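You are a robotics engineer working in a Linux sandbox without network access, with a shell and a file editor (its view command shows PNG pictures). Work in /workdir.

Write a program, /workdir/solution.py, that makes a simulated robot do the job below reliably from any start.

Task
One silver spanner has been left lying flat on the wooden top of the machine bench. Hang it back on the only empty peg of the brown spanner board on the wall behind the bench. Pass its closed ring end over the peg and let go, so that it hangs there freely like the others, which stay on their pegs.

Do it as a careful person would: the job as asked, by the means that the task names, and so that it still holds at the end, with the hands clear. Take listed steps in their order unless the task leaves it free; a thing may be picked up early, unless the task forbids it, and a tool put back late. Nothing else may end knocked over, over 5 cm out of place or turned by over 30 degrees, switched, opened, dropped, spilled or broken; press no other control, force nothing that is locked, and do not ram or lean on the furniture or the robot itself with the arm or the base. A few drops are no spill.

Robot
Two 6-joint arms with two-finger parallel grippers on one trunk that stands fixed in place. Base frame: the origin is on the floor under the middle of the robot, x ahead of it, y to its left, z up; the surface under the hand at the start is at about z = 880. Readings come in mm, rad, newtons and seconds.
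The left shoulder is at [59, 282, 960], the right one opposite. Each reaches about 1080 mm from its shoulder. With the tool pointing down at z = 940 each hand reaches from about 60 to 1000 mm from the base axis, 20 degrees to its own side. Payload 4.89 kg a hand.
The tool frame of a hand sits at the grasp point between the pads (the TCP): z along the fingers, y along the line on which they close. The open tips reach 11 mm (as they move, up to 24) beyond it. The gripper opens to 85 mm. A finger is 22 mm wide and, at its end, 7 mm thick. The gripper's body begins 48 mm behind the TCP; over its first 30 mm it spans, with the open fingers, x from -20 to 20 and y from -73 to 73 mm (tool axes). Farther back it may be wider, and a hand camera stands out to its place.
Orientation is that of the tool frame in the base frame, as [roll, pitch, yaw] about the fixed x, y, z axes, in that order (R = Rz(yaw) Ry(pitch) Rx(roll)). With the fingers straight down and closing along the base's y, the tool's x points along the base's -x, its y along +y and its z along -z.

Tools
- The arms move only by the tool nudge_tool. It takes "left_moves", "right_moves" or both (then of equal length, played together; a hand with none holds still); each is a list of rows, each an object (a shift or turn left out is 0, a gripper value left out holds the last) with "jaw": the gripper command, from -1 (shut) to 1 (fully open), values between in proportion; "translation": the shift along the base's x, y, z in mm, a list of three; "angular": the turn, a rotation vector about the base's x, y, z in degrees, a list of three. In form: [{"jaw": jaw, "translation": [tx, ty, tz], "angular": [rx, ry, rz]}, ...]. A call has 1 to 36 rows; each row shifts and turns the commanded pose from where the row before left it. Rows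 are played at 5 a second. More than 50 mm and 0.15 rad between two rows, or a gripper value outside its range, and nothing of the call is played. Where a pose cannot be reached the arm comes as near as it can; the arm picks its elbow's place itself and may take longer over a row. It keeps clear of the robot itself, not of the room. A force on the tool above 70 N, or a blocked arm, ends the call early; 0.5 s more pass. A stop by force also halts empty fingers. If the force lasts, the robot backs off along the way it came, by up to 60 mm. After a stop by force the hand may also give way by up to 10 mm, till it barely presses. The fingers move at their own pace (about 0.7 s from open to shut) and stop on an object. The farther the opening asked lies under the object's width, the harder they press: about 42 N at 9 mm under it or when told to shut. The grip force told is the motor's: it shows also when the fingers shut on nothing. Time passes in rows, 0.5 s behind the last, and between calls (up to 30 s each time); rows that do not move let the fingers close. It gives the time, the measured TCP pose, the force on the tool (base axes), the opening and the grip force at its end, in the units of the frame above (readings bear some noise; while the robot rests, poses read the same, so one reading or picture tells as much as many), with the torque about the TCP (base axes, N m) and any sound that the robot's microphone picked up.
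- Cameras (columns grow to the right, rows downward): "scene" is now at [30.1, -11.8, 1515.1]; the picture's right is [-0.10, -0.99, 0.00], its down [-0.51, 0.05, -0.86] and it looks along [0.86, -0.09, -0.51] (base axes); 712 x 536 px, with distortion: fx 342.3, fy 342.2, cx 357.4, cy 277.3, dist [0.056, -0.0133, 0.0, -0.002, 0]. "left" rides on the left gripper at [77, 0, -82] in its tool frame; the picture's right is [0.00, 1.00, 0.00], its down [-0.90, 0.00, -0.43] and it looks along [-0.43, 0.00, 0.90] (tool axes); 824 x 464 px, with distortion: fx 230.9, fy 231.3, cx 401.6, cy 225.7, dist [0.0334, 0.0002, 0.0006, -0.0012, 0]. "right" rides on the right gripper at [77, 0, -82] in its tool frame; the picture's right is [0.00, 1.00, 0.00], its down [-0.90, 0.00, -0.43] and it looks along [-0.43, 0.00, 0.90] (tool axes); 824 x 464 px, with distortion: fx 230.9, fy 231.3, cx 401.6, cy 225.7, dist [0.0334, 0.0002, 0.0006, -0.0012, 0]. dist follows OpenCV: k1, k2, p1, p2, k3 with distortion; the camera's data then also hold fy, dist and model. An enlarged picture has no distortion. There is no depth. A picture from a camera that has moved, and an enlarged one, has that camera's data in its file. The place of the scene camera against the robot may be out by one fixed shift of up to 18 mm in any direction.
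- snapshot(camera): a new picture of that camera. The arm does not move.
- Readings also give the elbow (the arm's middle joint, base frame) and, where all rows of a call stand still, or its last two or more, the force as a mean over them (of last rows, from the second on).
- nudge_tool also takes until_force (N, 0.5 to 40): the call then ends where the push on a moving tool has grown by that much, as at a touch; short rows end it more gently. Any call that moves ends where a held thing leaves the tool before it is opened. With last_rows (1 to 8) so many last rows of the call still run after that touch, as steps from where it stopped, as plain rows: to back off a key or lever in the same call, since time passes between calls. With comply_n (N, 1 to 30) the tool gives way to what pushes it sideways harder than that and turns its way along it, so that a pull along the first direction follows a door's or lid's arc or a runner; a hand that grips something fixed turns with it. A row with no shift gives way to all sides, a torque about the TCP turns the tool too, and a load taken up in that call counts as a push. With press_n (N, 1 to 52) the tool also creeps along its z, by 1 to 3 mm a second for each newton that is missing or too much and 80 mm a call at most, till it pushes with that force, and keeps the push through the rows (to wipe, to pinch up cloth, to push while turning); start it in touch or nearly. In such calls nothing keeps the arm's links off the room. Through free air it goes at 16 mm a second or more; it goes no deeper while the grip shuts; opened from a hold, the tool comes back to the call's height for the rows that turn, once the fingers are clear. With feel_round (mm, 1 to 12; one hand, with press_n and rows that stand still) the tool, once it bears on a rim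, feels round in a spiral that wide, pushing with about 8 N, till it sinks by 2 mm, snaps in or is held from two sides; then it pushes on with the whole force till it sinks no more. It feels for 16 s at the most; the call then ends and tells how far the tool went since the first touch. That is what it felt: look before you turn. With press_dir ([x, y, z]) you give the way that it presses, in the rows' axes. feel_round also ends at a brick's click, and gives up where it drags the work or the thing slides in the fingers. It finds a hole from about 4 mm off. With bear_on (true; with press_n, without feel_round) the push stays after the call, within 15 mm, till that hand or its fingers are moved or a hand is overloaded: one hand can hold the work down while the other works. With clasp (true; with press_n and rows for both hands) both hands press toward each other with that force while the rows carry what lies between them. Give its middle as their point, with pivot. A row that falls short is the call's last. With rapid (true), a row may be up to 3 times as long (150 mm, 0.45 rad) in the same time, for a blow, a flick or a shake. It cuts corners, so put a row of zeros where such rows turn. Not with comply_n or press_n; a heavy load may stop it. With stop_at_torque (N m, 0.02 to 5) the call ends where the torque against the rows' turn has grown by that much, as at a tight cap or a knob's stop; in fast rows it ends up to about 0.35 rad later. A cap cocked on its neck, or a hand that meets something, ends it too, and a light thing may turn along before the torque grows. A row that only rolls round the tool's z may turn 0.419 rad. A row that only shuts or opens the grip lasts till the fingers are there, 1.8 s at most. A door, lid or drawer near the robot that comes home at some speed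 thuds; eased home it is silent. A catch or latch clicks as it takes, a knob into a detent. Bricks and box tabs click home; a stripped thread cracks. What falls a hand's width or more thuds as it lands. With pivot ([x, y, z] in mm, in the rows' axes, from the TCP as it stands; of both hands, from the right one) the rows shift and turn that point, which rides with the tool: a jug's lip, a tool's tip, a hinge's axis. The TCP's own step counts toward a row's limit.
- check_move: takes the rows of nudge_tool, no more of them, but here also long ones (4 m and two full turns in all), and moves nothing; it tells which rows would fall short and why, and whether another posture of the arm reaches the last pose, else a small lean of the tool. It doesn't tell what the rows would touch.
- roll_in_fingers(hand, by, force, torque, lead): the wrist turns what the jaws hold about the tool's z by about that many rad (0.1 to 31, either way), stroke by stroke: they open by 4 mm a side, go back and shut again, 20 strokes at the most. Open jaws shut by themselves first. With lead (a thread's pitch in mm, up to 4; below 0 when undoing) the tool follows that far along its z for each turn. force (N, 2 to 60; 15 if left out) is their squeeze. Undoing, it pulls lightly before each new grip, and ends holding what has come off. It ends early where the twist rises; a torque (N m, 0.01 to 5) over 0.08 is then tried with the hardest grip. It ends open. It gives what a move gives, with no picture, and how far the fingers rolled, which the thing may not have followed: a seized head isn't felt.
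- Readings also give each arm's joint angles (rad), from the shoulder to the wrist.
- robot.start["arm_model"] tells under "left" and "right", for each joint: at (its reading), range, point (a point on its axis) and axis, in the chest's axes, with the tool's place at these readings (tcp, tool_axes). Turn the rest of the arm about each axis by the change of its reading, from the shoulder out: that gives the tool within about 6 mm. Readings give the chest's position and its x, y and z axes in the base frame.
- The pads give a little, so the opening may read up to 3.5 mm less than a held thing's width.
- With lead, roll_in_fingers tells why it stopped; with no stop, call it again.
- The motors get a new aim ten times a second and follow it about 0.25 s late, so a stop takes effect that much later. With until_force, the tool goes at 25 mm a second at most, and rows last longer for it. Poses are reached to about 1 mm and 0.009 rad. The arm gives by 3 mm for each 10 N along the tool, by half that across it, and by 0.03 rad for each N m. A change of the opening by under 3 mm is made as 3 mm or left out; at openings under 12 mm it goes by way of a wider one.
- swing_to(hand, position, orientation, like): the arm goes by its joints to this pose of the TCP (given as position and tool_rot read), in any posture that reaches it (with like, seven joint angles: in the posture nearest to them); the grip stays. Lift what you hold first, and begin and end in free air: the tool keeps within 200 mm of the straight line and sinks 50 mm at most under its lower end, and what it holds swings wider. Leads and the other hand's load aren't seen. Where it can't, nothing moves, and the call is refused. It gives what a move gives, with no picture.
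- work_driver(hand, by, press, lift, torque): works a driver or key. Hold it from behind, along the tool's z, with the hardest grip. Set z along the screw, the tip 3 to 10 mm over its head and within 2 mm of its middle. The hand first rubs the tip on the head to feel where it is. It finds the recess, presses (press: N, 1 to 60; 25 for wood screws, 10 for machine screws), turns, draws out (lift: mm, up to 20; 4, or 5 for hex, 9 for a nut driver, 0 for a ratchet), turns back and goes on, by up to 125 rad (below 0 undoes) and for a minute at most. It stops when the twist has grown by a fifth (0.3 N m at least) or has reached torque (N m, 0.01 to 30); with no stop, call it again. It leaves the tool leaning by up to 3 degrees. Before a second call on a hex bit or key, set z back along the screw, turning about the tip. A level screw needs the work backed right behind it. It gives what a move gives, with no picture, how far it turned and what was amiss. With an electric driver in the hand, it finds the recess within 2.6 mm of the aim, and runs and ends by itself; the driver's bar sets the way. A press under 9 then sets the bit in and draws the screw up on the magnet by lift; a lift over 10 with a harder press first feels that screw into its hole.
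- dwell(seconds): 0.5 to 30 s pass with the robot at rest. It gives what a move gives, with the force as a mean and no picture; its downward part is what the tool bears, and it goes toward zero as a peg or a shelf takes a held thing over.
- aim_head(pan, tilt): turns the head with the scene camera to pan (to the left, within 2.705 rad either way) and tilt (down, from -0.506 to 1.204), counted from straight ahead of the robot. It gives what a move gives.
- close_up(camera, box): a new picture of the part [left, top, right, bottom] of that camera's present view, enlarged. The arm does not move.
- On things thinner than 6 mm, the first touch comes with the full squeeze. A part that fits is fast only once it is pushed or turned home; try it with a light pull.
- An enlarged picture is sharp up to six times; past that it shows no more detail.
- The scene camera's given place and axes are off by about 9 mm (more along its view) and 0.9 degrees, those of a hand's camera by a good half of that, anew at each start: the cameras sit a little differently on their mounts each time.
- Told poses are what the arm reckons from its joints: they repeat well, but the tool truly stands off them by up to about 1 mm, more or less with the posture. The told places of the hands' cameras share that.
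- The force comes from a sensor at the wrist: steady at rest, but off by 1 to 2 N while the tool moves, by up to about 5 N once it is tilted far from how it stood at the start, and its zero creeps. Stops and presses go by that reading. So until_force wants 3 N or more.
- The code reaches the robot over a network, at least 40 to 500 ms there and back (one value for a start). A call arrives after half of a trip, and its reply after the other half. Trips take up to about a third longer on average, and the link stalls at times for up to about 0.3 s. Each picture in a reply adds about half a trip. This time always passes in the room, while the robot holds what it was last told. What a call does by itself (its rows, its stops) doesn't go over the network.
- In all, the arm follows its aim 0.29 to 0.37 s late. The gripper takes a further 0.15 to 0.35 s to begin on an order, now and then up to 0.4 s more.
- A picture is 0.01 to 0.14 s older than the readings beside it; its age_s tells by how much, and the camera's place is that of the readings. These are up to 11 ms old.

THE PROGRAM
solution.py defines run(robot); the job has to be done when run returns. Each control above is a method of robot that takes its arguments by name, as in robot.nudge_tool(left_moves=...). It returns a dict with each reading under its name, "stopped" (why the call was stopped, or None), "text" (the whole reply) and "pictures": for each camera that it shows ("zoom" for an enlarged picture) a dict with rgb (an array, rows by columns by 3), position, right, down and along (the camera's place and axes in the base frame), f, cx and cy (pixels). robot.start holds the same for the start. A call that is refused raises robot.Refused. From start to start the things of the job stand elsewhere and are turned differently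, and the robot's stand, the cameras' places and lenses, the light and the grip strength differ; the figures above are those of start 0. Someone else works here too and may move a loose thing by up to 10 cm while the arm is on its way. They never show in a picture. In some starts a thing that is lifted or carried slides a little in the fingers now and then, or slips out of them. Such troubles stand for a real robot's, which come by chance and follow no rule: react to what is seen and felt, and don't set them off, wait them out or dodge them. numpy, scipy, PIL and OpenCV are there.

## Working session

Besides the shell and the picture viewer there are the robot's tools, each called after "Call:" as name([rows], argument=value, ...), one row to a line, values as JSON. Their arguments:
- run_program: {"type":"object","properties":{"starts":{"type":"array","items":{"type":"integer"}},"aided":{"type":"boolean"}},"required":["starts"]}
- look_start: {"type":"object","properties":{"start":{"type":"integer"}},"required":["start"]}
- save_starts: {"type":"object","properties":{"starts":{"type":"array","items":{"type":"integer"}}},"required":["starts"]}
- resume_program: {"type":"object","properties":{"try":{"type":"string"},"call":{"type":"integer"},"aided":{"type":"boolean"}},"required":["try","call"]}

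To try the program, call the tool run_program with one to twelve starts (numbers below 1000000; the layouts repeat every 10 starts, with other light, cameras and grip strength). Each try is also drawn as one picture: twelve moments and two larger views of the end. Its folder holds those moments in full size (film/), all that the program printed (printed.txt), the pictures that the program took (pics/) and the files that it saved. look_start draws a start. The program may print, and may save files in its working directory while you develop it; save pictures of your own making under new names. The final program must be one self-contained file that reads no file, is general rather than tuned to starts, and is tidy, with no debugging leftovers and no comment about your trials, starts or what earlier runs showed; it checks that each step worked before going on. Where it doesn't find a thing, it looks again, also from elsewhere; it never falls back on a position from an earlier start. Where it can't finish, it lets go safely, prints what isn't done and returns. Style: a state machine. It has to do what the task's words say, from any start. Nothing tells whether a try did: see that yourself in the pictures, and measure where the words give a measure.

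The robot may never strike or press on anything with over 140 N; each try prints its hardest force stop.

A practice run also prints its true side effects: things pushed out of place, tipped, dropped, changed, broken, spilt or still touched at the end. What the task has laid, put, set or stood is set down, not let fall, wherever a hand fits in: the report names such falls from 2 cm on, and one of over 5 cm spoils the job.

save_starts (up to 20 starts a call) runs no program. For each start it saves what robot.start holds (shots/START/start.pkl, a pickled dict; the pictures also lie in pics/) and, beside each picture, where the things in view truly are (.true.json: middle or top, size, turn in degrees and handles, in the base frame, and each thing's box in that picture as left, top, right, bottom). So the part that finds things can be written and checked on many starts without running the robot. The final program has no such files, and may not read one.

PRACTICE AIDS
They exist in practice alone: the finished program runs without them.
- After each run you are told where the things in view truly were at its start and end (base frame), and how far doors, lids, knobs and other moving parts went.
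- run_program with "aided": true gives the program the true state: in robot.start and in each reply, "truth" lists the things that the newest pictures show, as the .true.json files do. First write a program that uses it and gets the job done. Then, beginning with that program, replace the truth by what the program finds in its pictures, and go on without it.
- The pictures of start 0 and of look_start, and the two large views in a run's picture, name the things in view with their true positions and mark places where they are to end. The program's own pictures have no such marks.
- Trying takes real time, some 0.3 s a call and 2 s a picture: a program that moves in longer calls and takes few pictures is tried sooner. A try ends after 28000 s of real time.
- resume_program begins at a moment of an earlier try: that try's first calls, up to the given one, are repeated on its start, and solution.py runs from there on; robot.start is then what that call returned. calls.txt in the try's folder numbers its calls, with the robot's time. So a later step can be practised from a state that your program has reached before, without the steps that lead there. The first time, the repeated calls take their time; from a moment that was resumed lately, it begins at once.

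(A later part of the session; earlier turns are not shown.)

```bash
cd /workdir && wc -l solution.py && sed -n 1,520p solution.py
```

```text
1152 solution.py
"""Hang the loose spanner on the empty peg of the spanner board.

Lengths are in mm and poses are 4 x 4 matrices in the robot's base frame, unless named otherwise.

Bench frame:   origin on the floor under the middle of the board's face, x into the wall, z up.
Spanner frame: origin in the middle of the ring, x from the jaw toward the ring, z through the ring
               and away from the viewer.
"""
import collections
import itertools

import cv2
import numpy as np
from scipy import fft, ndimage
from scipy.optimize import least_squares
from scipy.spatial.transform import Rotation

# ------------------------------------------------------------------ the workplace, in the bench frame

BENCH_TOP = 880.0
BOARD_HALF_WIDTH, BOARD_BOTTOM, BOARD_TOP = 347.5, 1200.0, 1580.0
PEG_ROOTS = np.array([[0.0, y, 1539.5] for y in np.linspace(297.5, -297.5, 8)])
PEG_AXIS = np.array([-np.cos(np.radians(10)), 0.0, np.sin(np.radians(10))])    # from root to tip
PEG_LENGTH, PEG_RADIUS = 50.0, 2.5
HANG_DEPTH = 27.0                                   # how far from the peg's tip the ring is left

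# What is bolted in place: boxes (x0, x1, y0, y1, z0, z1) and rods (end, end, radius).
MACHINE_BOXES = np.array([
    (-583, -303, -122.5, 87.5, 880, 915),           # press: foot
    (-572, -418, -94, 59, 880, 925),                # press: work ring
    (-578, -548, -142, 107, 880, 891),              # press: front bolts
    (-338, -308, -142, 107, 880, 891),              # press: rear bolts
    (-398, -303, -53, 18, 880, 1220),               # press: column
    (-533, -388, -63, 28, 1120, 1222),              # press: head
    (-478, -428, -77, -60, 1145, 1195),             # press: lever boss
    (-515, -481, -35, 0, 1050, 1305),               # press: ram
    (-558, -340, -652, -343, 880, 1086),            # bath
    (-576, -340, -668, -327, 880, 945),             # bath: controls and bolts
    (-550, -521, -562, -433, 880, 1128),            # bath: handle
    (-560, -190, -1300, -745, 880, 1250),           # oven
    (-640, 0, 345, 620, 880, 1620),                 # drill press
    (0, 100, -3000, 3000, 0, 3000),                 # wall and board
    (-70, 100, -3000, 3000, 1595, 1720),            # cable duct
    (-300, 100, -3000, 3000, 1740, 3000),           # shelf
], float)
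MACHINE_RODS = [
    ((-453, -80, 1170), (-453, -60, 1170), 16),     # press: lever hub
    ((-453, -85.5, 1170), (-383, -85.5, 1326), 8),  # press: lever
    ((-383, -85.5, 1326), (-320, -85.5, 1475), 15),  # press: lever grip
]
# Where loose things stand or hang; the hand enters these only after a close look.
CROWDED_BOXES = np.array([
    (-715, 0, -3000, 3000, 0, 975),                 # on the bench
    (-320, -150, -780, -580, 880, 1060),            # behind the bath
    (-52, 0, -350, 350, 1200, 1580),                # on the board
], float)
# Flat places on which the spanner may lie: middles of the patches that one picture covers.
SEARCH_SPOTS = [(x, y, BENCH_TOP) for x in (-560, -250) for y in (-200, -560, 180)]
ROBOT_BOXES = np.array([(-150, 120, -230, 230, 0, 1060), (-120, 100, -100, 100, 0, 1620)], float)

# ------------------------------------------------------------------ the spanner and the hand

RING_OUTER, RING_INNER, HALF_THICK = 12.9, 7.8, 3.5
SHANK_HALF_WIDTH = 6.2
SPANNER_MIDDLE = np.array([-83.0, 0.0, 0.0])
FINGERTIP = 24.2                                    # beyond the TCP, when nearly shut
FULL_OPENING = 85.0
HOVER = 125.0                                       # fingertips this far over a grasp clear the bench
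UP = np.array([0.0, 0.0, 1.0])


class Setback(Exception):
    """A step did not work out."""


# ------------------------------------------------------------------ geometry

def unit(v):
    return v / np.linalg.norm(v, axis=-1, keepdims=True)


def pose(position=(0, 0, 0), turn=(0, 0, 0)):
    """Poses from positions and rotation vectors in degrees."""
    position, turn = np.broadcast_arrays(np.asarray(position, float), np.asarray(turn, float))
    out = np.zeros(position.shape[:-1] + (4, 4))
    matrices = Rotation.from_rotvec(np.radians(turn).reshape(-1, 3)).as_matrix()
    out[..., :3, :3] = matrices.reshape(position.shape + (3,))
    out[..., :3, 3], out[..., 3, 3] = position, 1
    return out


def pose_from_axes(position, x, z):
    """The pose with this z axis whose x axis is as near to x as it can be."""
    z = unit(np.asarray(z, float))
    y = unit(np.cross(z, x))
    out = np.eye(4)
    out[:3] = np.column_stack([np.cross(y, z), y, z, position])
    return out


def place(frame, points):
    """Points given in a frame (or in each of many frames), in the frame's parent."""
    points = np.asarray(points, float)
    origin = frame[..., :3, 3] if points.ndim == 1 else frame[..., None, :3, 3]
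    return points @ np.swapaxes(frame[..., :3, :3], -1, -2) + origin


def shifted(frame, shift):
    return pose(shift) @ frame


def difference(a, b):
    """Shift and rotation vector (rad) that take pose a to pose b."""
    turn = b[..., :3, :3] @ np.swapaxes(a[..., :3, :3], -1, -2)
    return b[..., :3, 3] - a[..., :3, 3], Rotation.from_matrix(turn).as_rotvec()


def box_distance(points, boxes):
    """Signed distance of each point to the nearest box."""
    nearest = np.full(points.shape[:-1], np.inf)
    for box in boxes:
        x, y, z = (np.maximum(box[2 * i] - points[..., i], points[..., i] - box[2 * i + 1]) for i in range(3))
        outside = np.sqrt(np.maximum(x, 0) ** 2 + np.maximum(y, 0) ** 2 + np.maximum(z, 0) ** 2)
        nearest = np.minimum(nearest, outside + np.minimum(np.maximum(np.maximum(x, y), z), 0))
    return nearest


def machine_distance(points):
    """Distance of points in the bench frame to the nearest fixed machine."""
    nearest = box_distance(points, MACHINE_BOXES)
    for a, b, radius in MACHINE_RODS:
        a, along = np.array(a, float), np.subtract(b, a, dtype=float)
        share = np.clip((points - a) @ along / (along @ along), 0, 1)
        nearest = np.minimum(nearest, np.linalg.norm(points - a - share[..., None] * along, axis=-1) - radius)
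    return nearest


def climb(score, start, spread, rounds=12, samples=160):
    """Maximise a score that takes many parameter rows at once (cross-entropy method)."""
    random = np.random.default_rng(0)
    best = mean = np.asarray(start, float)
    spread = np.asarray(spread, float)
    cover = np.eye(len(best))
    for _ in range(rounds):
        trials = mean + spread * random.multivariate_normal(np.zeros(len(best)), cover, samples)
        trials[0] = best
        elite = trials[np.argsort(score(trials))[-samples // 8:]]
        steps = (elite - mean) / np.maximum(spread, 1e-9)
        cover = 0.3 * cover + 0.7 * steps.T @ steps / len(elite)
        best, mean = elite[-1], elite.mean(axis=0)
    return best


# ------------------------------------------------------------------ pictures

class View:
    """A picture with its camera, corrected by the camera's mount error if that is known."""

    def __init__(self, picture, mount=np.eye(4), finger_line=np.inf):
        self.rgb = picture["rgb"]
        self.pose = pose_from_axes(picture["position"], picture["right"], picture["along"]) @ mount
        self.origin = self.pose[:3, 3]
        self.focal = np.array([picture["f"], picture.get("fy", picture["f"])])
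        self.centre = np.array([picture["cx"], picture["cy"]]) - 0.5
        self.dist = np.array(picture.get("dist", np.zeros(5)), float)
        self.finger_line = finger_line              # below this slope the fingers hide the scene
        self.edge_fields = {}

    def project(self, points):
        """Pixels of points, and whether the picture shows them."""
        local = (points - self.origin) @ self.pose[:3, :3]
        depth = np.maximum(local[..., 2], 1e-3)
        x, y = np.clip(local[..., 0] / depth, -3, 3), np.clip(local[..., 1] / depth, -3, 3)
        k1, k2, p1, p2, k3 = self.dist
        r2 = x * x + y * y
        gain = 1 + r2 * (k1 + r2 * (k2 + r2 * k3))
        u = (x * gain + 2 * p1 * x * y + p2 * (r2 + 2 * x * x)) * self.focal[0] + self.centre[0]
        v = (y * gain + p1 * (r2 + 2 * y * y) + 2 * p2 * x * y) * self.focal[1] + self.centre[1]
        rows, columns = self.rgb.shape[:2]
        seen = ((local[..., 2] > 1) & (r2 < 4) & (y < self.finger_line)
                & (u > 1) & (u < columns - 2) & (v > 1) & (v < rows - 2))
        return np.stack([u, v], axis=-1), seen

    def rays(self, pixels):
        """Unit directions, in the camera's own axes, through pixels."""
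        flat = (np.asarray(pixels, float).reshape(-1, 1, 2) - self.centre) / self.focal
        flat = cv2.undistortPoints(flat, np.eye(3), self.dist)[:, 0]
        return unit(np.column_stack([flat, np.ones(len(flat))]))

    def sample(self, image, points):
        """An image's values where points appear (zero where they don't), and where they do."""
        pixels, seen = self.project(points)
        flat = np.where(seen[..., None], pixels, -9).reshape(-1, 2).astype(np.float32)
        count = len(flat)
        grid = np.pad(flat, ((0, -count % 1024), (0, 0))).reshape(-1, 1024, 2)
        values = cv2.remap(image, grid, None, cv2.INTER_LINEAR).reshape(grid.size // 2, -1)[:count]
        return values.reshape(seen.shape + image.shape[2:]), seen

    def pixel_size(self, point):
        return (point - self.origin) @ self.pose[:3, 2] / self.focal[0]

    def warmth(self, blur=1.0):
        """Log ratio of red to blue: high on wood, board and red paint, low on pale and grey things."""
        rgb = cv2.GaussianBlur(self.rgb.astype(np.float32), (0, 0), blur) + 6
        return np.log(rgb[..., 0] / rgb[..., 2])

    def edges(self, points, tangents, spread=0):
        """How clearly (-1 to 1) an edge runs through each point along its tangent, and which are seen."""
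        if 0 not in self.edge_fields:
            self.edge_fields[0] = edge_field(self.rgb)
        if spread not in self.edge_fields:
            self.edge_fields[spread] = cv2.GaussianBlur(self.edge_fields[0], (0, 0), spread)
        field, seen = self.sample(self.edge_fields[spread], points)
        step = self.project(points + tangents)[0] - self.project(points)[0]
        du, dv = step[..., 0], step[..., 1]
        response = field[..., 0] * (dv * dv - du * du) - field[..., 1] * 2 * du * dv
        return response / (du * du + dv * dv + 1e-9), seen


def edge_field(rgb):
    """Sharp colour edges as doubled-angle vectors whose length saturates toward 1."""
    image = np.log(cv2.GaussianBlur(rgb.astype(np.float32), (0, 0), 0.9) + 20)
    image -= cv2.GaussianBlur(image, (0, 0), 4)
    gx, gy = (cv2.Sobel(image, cv2.CV_32F, dx, 1 - dx) / 8 for dx in (1, 0))
    strength = np.sqrt((gx * gx + gy * gy).mean(axis=2))
    scale = 1 / (strength * (strength + 0.03) + 1e-9)
    return np.dstack([(gx * gx - gy * gy).mean(axis=2) * scale, (2 * gx * gy).mean(axis=2) * scale])


def calibrate_mount(views):
    """The hand camera's true pose in its told one, from features seen in several views.

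    Returns the pose and the number of matches that agree with it.
    """
    sift, features = cv2.SIFT_create(contrastThreshold=0.02), []
    for view in views:
        grey = cv2.cvtColor(view.rgb, cv2.COLOR_RGB2GRAY)
        above_fingers = np.zeros_like(grey)
        above_fingers[:int(view.centre[1]) + 15] = 1
        spots, looks = sift.detectAndCompute(grey, above_fingers)
        if len(spots) > 10:
            features.append((view, view.rays([np.subtract(spot.pt, 0.25) for spot in spots]), looks))
    pairs = []
    for (a, rays_a, looks_a), (b, rays_b, looks_b) in itertools.combinations(features, 2):
        matches = [best for best, second in cv2.BFMatcher().knnMatch(looks_a, looks_b, k=2)
                   if best.distance < 0.75 * second.distance]
        pairs.append((a, b, rays_a[[m.queryIdx for m in matches]], rays_b[[m.trainIdx for m in matches]]))

    def misses(error):
        """How far, in pixels, the two rays of each match are from meeting."""
        mount, out = pose(error[:3], error[3:]), [np.zeros(0)]
        for a, b, rays_a, rays_b in pairs:
            pose_a, pose_b = a.pose @ mount, b.pose @ mount
            base = unit(pose_b[:3, 3] - pose_a[:3, 3])
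            rays_a, rays_b = rays_a @ pose_a[:3, :3].T, rays_b @ pose_b[:3, :3].T
            normal_a, normal_b = np.cross(base, rays_a), np.cross(base, rays_b)
            size = np.sqrt((normal_a ** 2 + normal_b ** 2).sum(axis=1) + 1e-6)
            out.append((normal_a * rays_b).sum(axis=1) / size * a.focal[0])
        return np.concatenate(out)

    error, likely = np.zeros(6), np.array([10, 10, 10, 1, 1, 1.0])
    for tolerance in (4, 1.5, 0.5):
        error = least_squares(lambda e: np.r_[misses(e), e / likely], error, x_scale=likely,
                              bounds=(-2.5 * likely, 2.5 * likely), loss="cauchy", f_scale=tolerance).x
    return pose(error[:3], error[3:]), int((abs(misses(error)) < 0.7).sum())


# ------------------------------------------------------------------ finding the board and its pegs

def board_outline(margin, count):
    """Points round the board's outline, a margin outside it, in the bench frame; one row a side."""
    half, low, high = BOARD_HALF_WIDTH + margin, BOARD_BOTTOM - margin, BOARD_TOP + margin
    corners = np.array([(0, -half, low), (0, half, low), (0, half, high), (0, -half, high)])
    share = np.linspace(0.06, 0.94, count)[:, None]
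    return np.stack([a + share * (b - a) for a, b in zip(corners, np.roll(corners, -1, axis=0))])


def board_contrast(view, brown, frames, margin, count):
    """For each frame and side of the board: brown just inside the outline, and not outside (0 to 1)."""
    (inner, seen_in), (outer, seen_out) = (
        view.sample(brown, place(frames, board_outline(m, count).reshape(-1, 3))) for m in (-margin, margin))
    return ((inner - outer) * (seen_in & seen_out)).reshape(-1, 4, count).mean(axis=2)


def brown_mask(view):
    return np.clip((view.warmth(0.7) - 0.3) / 0.35, 0, 1)


def fit_board(view, guess, spread, margins):
    """Refine a bench frame on the board's outline; returns it and the contrast of each side."""
    brown = brown_mask(view)
    middle = pose((0, 0, (BOARD_BOTTOM + BOARD_TOP) / 2))

    def frames(rows):
        return guess @ middle @ pose(rows[..., :3], rows[..., 3:]) @ np.linalg.inv(middle)

    best, spread = np.zeros(6), np.array(spread, float)
    for margin in margins:
        soft = cv2.GaussianBlur(brown, (0, 0), max(0.7, 0.8 * margin / view.pixel_size(place(guess @ middle, UP))))
        best = climb(lambda rows: board_contrast(view, soft, frames(rows), margin, 30).sum(axis=1),
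                     best, spread * margin / margins[0], rounds=15)
    level = frames(best * (1, 1, 0, 0, 0, 1))
    return level, board_contrast(view, brown, frames(best)[None], 3 * margins[-1], 30)[0]


def find_board(view):
    """A rough bench frame from a picture of the head's camera, or None."""
    ranges, bearings, headings = np.meshgrid(np.arange(650, 1500, 30.0), np.radians(np.arange(-80, 80, 1.5)),
                                             np.arange(-70, 71, 10.0), indexing="ij")
    zero = np.zeros_like(ranges)
    frames = pose(np.stack([ranges * np.cos(bearings), ranges * np.sin(bearings), zero], axis=-1),
                  np.stack([zero, zero, headings], axis=-1)).reshape(-1, 4, 4)
    brown = cv2.GaussianBlur(brown_mask(view), (0, 0), 2)
    rough = frames[np.argmax(board_contrast(view, brown, frames, 30, 7).sum(axis=1))]
    frame, (bottom, left, top, right) = fit_board(view, rough, (30, 30, 15, 0.7, 0.7, 6), (20, 10, 5, 2.5))
    return frame if min(bottom, top, max(left, right)) > 0.5 else None


def hung_evidence(view, bench):
    """For each peg, how clearly the two edges of a shank run down below it (nan if out of sight)."""
    drop = np.linspace(25, 115, 30)
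    aside, half_width = (grid.reshape(-1, 1) for grid in np.meshgrid(np.arange(-9, 9.1, 0.5), np.arange(4, 10, 0.5)))
    evidence = []
    for root in PEG_ROOTS:
        ring = root + (PEG_LENGTH - HANG_DEPTH) * PEG_AXIS
        sides = []
        for sign in (-1, 1):
            offsets = np.stack(np.broadcast_arrays(0.0, aside + sign * half_width, -drop), axis=-1)
            response, seen = view.edges(place(bench, ring + offsets), UP)
            sides.append(response.mean(axis=1) if seen.mean() > 0.9 else np.nan)
        evidence.append(np.max(np.minimum(*sides)))
    return np.array(evidence)


def find_peg_tip(view, expected, within):
    """The direction in which the peg's pale end face is seen, near where it is expected."""
    size = view.pixel_size(expected)
    blue = np.log(view.rgb[..., 2].astype(np.float32) + 20)
    radius = PEG_RADIUS / size
    blobs = cv2.GaussianBlur(blue, (0, 0), 0.55 * radius) - cv2.GaussianBlur(blue, (0, 0), 1.1 * radius)
    rows, columns = np.indices(blue.shape)
    u, v = view.project(expected)[0]
    blobs[np.hypot(columns - u, rows - v) > within / size] = -1
    row, column = np.unravel_index(np.argmax(blobs), blobs.shape)
    if blobs[row, column] < 0.15:
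        raise Setback("the peg's tip is not to be seen")
    near = np.hypot(columns - column, rows - row) < 1.6 * radius
    face = near & (blue > (blue[row, column] + np.percentile(blue[near], 25)) / 2)
    return view.pose[:3, :3] @ view.rays([columns[face].mean(), rows[face].mean()])[0]


def meet(origins, directions):
    """The point nearest to several rays, and its greatest distance from them."""
    across = [np.eye(3) - np.outer(d, d) for d in directions]
    point = np.linalg.solve(sum(across), sum(a @ o for a, o in zip(across, origins)))
    return point, max(np.linalg.norm(a @ (point - o)) for a, o in zip(across, origins))


# ------------------------------------------------------------------ finding the spanner

def spanner_edges():
    """Points and tangents on the spanner's upper edges, and a mask for each of its parts."""
    def circle(radius, count):
        angles = np.linspace(0, 2 * np.pi, count, endpoint=False)
        cos, sin, zero = np.cos(angles), np.sin(angles), np.zeros(count)
        return np.column_stack([radius * cos, radius * sin, zero - HALF_THICK, -sin, cos, zero])

    def lines(a, b, count):
        """A line and its mirror image across the spanner's long axis."""
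        points = np.linspace(a, b, count)
        one = np.hstack([points, np.tile(unit(points[-1] - points[0]), (count, 1))])
        return np.vstack([one, one * (1, -1, 1, 1, -1, 1)])

    parts = {
        "ring": np.vstack([circle(RING_OUTER, 36), circle(RING_INNER, 28)]),
        "shank": np.vstack([lines((-17, 4.7, -2.5), (-146, 4.7, -2.5), 26),
                            lines((-19, SHANK_HALF_WIDTH, -1), (-144, SHANK_HALF_WIDTH, -1), 14)]),
        "label": np.vstack([lines((x, 1, -2.5), (x, 3.5, -2.5), 3) for x in (-59.6, -80.0)]),
        "jaw": np.vstack([lines((-152, 12.4, -2), (-177, 12.4, -2), 8), lines((-164, 8.3, -2), (-177, 8.3, -2), 5),
                          lines((-161, 1, -2.5), (-161, 7, -2.5), 3), lines((-148.5, 8, -2), (-148.5, 11, -2), 2)]),
    }
    names = np.concatenate([[name] * len(rows) for name, rows in parts.items()])
    rows = np.vstack(list(parts.values()))
    return rows[:, :3], rows[:, 3:], {name: names == name for name in parts}


EDGE_POINTS, EDGE_TANGENTS, EDGE_PARTS = spanner_edges()


def spanner_response(views, frames, spread=0):
    """The edge response at each model point for each frame, summed over views, and how many see it."""
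    points = place(frames, EDGE_POINTS)
    tangents = place(frames, EDGE_POINTS + EDGE_TANGENTS) - points
    results = [view.edges(points, tangents, spread) for view in views]
    return sum(response for response, _ in results), sum(seen.astype(int) for _, seen in results)


def fit_spanner(views, guess, spread, pivot=SPANNER_MIDDLE):
    """Refine the spanner's pose; returns it and the mean edge response of each part that is seen."""
    def frames(rows):
        return guess @ pose(pivot) @ pose(rows[..., :3], rows[..., 3:]) @ pose(-np.asarray(pivot))

    best, spread = np.zeros(6), np.array(spread, float)
    size = min(view.pixel_size(guess[:3, 3]) for view in views)
    for share in (1, 0.4, 0.15):
        blur = round(float(0.5 * share * max(spread[:2]) / size), 1)
        best = climb(lambda rows: spanner_response(views, frames(rows), blur)[0].sum(axis=1),
                     best, spread * share, rounds=8)
    response, seen = spanner_response(views, frames(best))
    return frames(best), {name: response[part].sum() / max(seen[part].sum(), 1) for name, part in EDGE_PARTS.items()}


def is_spanner(parts):
    return parts["ring"] > 0.2 and parts["shank"] > 0.2 and parts["ring"] + parts["shank"] > 0.55


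def detect_spanner(view, spot, reach=330, cell=1.25):
    """Search the level plane through a spot for the spanner; returns its pose or None."""
    count = fft.next_fast_len(int(2 * reach / cell))
    steps = (np.arange(count) - count // 2) * cell
    plane = spot + np.stack(np.broadcast_arrays(steps[None, :], steps[:, None], 2 * HALF_THICK - 1), axis=-1)
    top_view, seen = view.sample(cv2.GaussianBlur(view.rgb, (0, 0), 0.5), plane)
    field = edge_field(top_view) * ndimage.binary_erosion(seen, iterations=5)[..., None]
    field = cv2.GaussianBlur(field, (0, 0), 0.8)
    spectrum = fft.fft2(field[..., 0] + 1j * field[..., 1])
    peaks = []
    for heading in np.radians(np.arange(0, 360, 2.0)):
        frame = pose_from_axes(np.zeros(3), (np.cos(heading), np.sin(heading), 0), -UP)
        cells = np.round(place(frame, EDGE_POINTS - SPANNER_MIDDLE) / cell).astype(int) % count
        tangents = place(frame, EDGE_TANGENTS)
        template = np.zeros((count, count), np.complex64)
        np.add.at(template, (cells[:, 1], cells[:, 0]), -(tangents[:, 0] + 1j * tangents[:, 1]) ** 2)
        match = fft.ifft2(spectrum * np.conj(fft.fft2(template))).real
        row, column = np.unravel_index(np.argmax(match), match.shape)
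        middle = spot + (steps[column], steps[row], HALF_THICK)
        peaks.append((match[row, column], shifted(frame @ pose(-SPANNER_MIDDLE), middle)))
    peaks.sort(key=lambda peak: -peak[0])
    tried = []
    for _, guess in peaks:
        if len(tried) < 5 and all(np.linalg.norm(guess[:3, 3] - other[:3, 3]) > 12 for other in tried):
            tried.append(guess)
    fits = [fit_spanner([view], guess, (2, 2, 3, 0, 0, 1.5)) for guess in tried]
    frame, parts = max(fits, key=lambda fit: fit[1]["ring"] + fit[1]["shank"] + fit[1]["jaw"])
    print("detect", [({k: round(v, 2) for k, v in p.items()}, f[:3, 3].round()) for f, p in fits[:2]])
    return frame if is_spanner(parts) else None


class Clutter:
    """The loose things round a spot: the space that looks pale, not like wood or paint, in every view."""

    CELL, REACH, HEIGHT = 2.0, 170, 110

    def __init__(self, views, spot, wood_warmth, spanner=None):
        steps = np.arange(-self.REACH, self.REACH, self.CELL)
        self.corner = np.array([spot[0] - self.REACH, spot[1] - self.REACH, spot[2] + self.CELL])
        cells = self.corner + np.stack(np.meshgrid(steps + self.REACH, steps + self.REACH,
                                                   np.arange(0, self.HEIGHT, self.CELL), indexing="ij"), axis=-1)
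        filled, witnessed = np.ones(cells.shape[:3], bool), np.zeros(cells.shape[:3], bool)
        for view in views:
            pale = ndimage.binary_opening(view.warmth(1.2) < wood_warmth - 0.42, iterations=2)
            pale, seen = view.sample(fill_small_holes(pale, 45 / view.pixel_size(spot)).astype(np.float32), cells)
            filled &= (pale > 0.5) | ~seen
            witnessed |= seen
        filled[:, :, 0] &= witnessed[:, :, 0]
        if spanner is not None:
            local = place(np.linalg.inv(spanner), cells[:, :, 0])
            outline = np.array([(-150, 0, -9, 9, -99, 99), (-16, 16, -16, 16, -99, 99), (-183, -146, -15, 15, -99, 99)])
            filled[:, :, 0] &= box_distance(local, outline) > 0
        self.filled = filled = np.logical_and.accumulate(filled, axis=2)
        filled[0, 0, 0] = True
        self.field = ndimage.distance_transform_edt(~filled, sampling=self.CELL) - self.CELL / 2

    def distance(self, points):
        index = np.moveaxis((points - self.corner) / self.CELL, -1, 0)
        index[2] = np.maximum(index[2], 0)
        return ndimage.map_coordinates(self.field, index, order=1, cval=np.inf)


def fill_small_holes(mask, width):
    holes, _ = ndimage.label(ndimage.binary_fill_holes(mask) & ~mask)
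    return mask | ((holes > 0) & (np.bincount(holes.ravel())[holes] < width ** 2))


# ------------------------------------------------------------------ the arm

def hand_spheres(opening):
    """Spheres (x, y, z, radius) in the tool frame that cover the hand."""
    half = opening / 2
    finger = [(x, half + y, z, 1) for x in (-10, 0, 10) for y in (1, 6.5) for z in (FINGERTIP - 1, 15, -12)]
    finger += [(x, half + 13, z, 1) for x in (-7, 7) for z in (14, 4, -6, -16)]
    finger += [(x, half + 7.5, z, 7) for x in (-13, 13) for z in (-22, -35, -48)]
    finger += [(x, y, z, 7.5) for x in (-7, 7) for y, z in np.linspace((half + 27, -28), (62, -75), 6)]
    body = [(0, 0, -68, 22), (0, 0, -100, 42), (0, 0, -130, 41), (0, 0, -160, 41),
            (80, 0, -102, 22), (52, 0, -118, 12), (-42, 0, -97, 21), (-42, 0, -117, 21)]
    finger = np.array(finger, float)
    return np.vstack([finger, finger * (1, -1, 1, 1), body])


def spanner_spheres(held):
    """Spheres in the tool frame that cover a held spanner."""
    centres = place(held, np.linspace((0, 0, 0), (-167, 0, 0), 8))
    return np.column_stack([centres, np.full(len(centres), 15)])


class Kinematics:
    """One arm's forward and inverse kinematics, for many rows of joint angles at once."""

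    JOINTS = [0, 1, 3, 4, 5, 6]                     # the readings hold one joint that never moves

    def __init__(self, start, side):
        model = start["arm_model"][side]
        chest = np.eye(4)
        chest[:3] = np.column_stack([*start["chest axes"], start["chest position"]])
        self.rest = np.array(model["at"])[self.JOINTS]
        self.points = place(chest, np.array(model["point"])[self.JOINTS])
        self.axes = unit(np.array(model["axis"])[self.JOINTS] @ chest[:3, :3].T)
        self.rest_tool = chest @ pose_from_axes(model["tcp"], model["tool_axes"][0], model["tool_axes"][2])
        self.limits = np.array(model["range"])[self.JOINTS] + (0.025, -0.025)
        self.limits[2, 0] = 0.2                     # keep off the stretched elbow
        self.limits[4] = np.sort(np.sign(self.rest[4]) * np.array([0.35, np.pi - 0.35]))    # and the flat wrist
```

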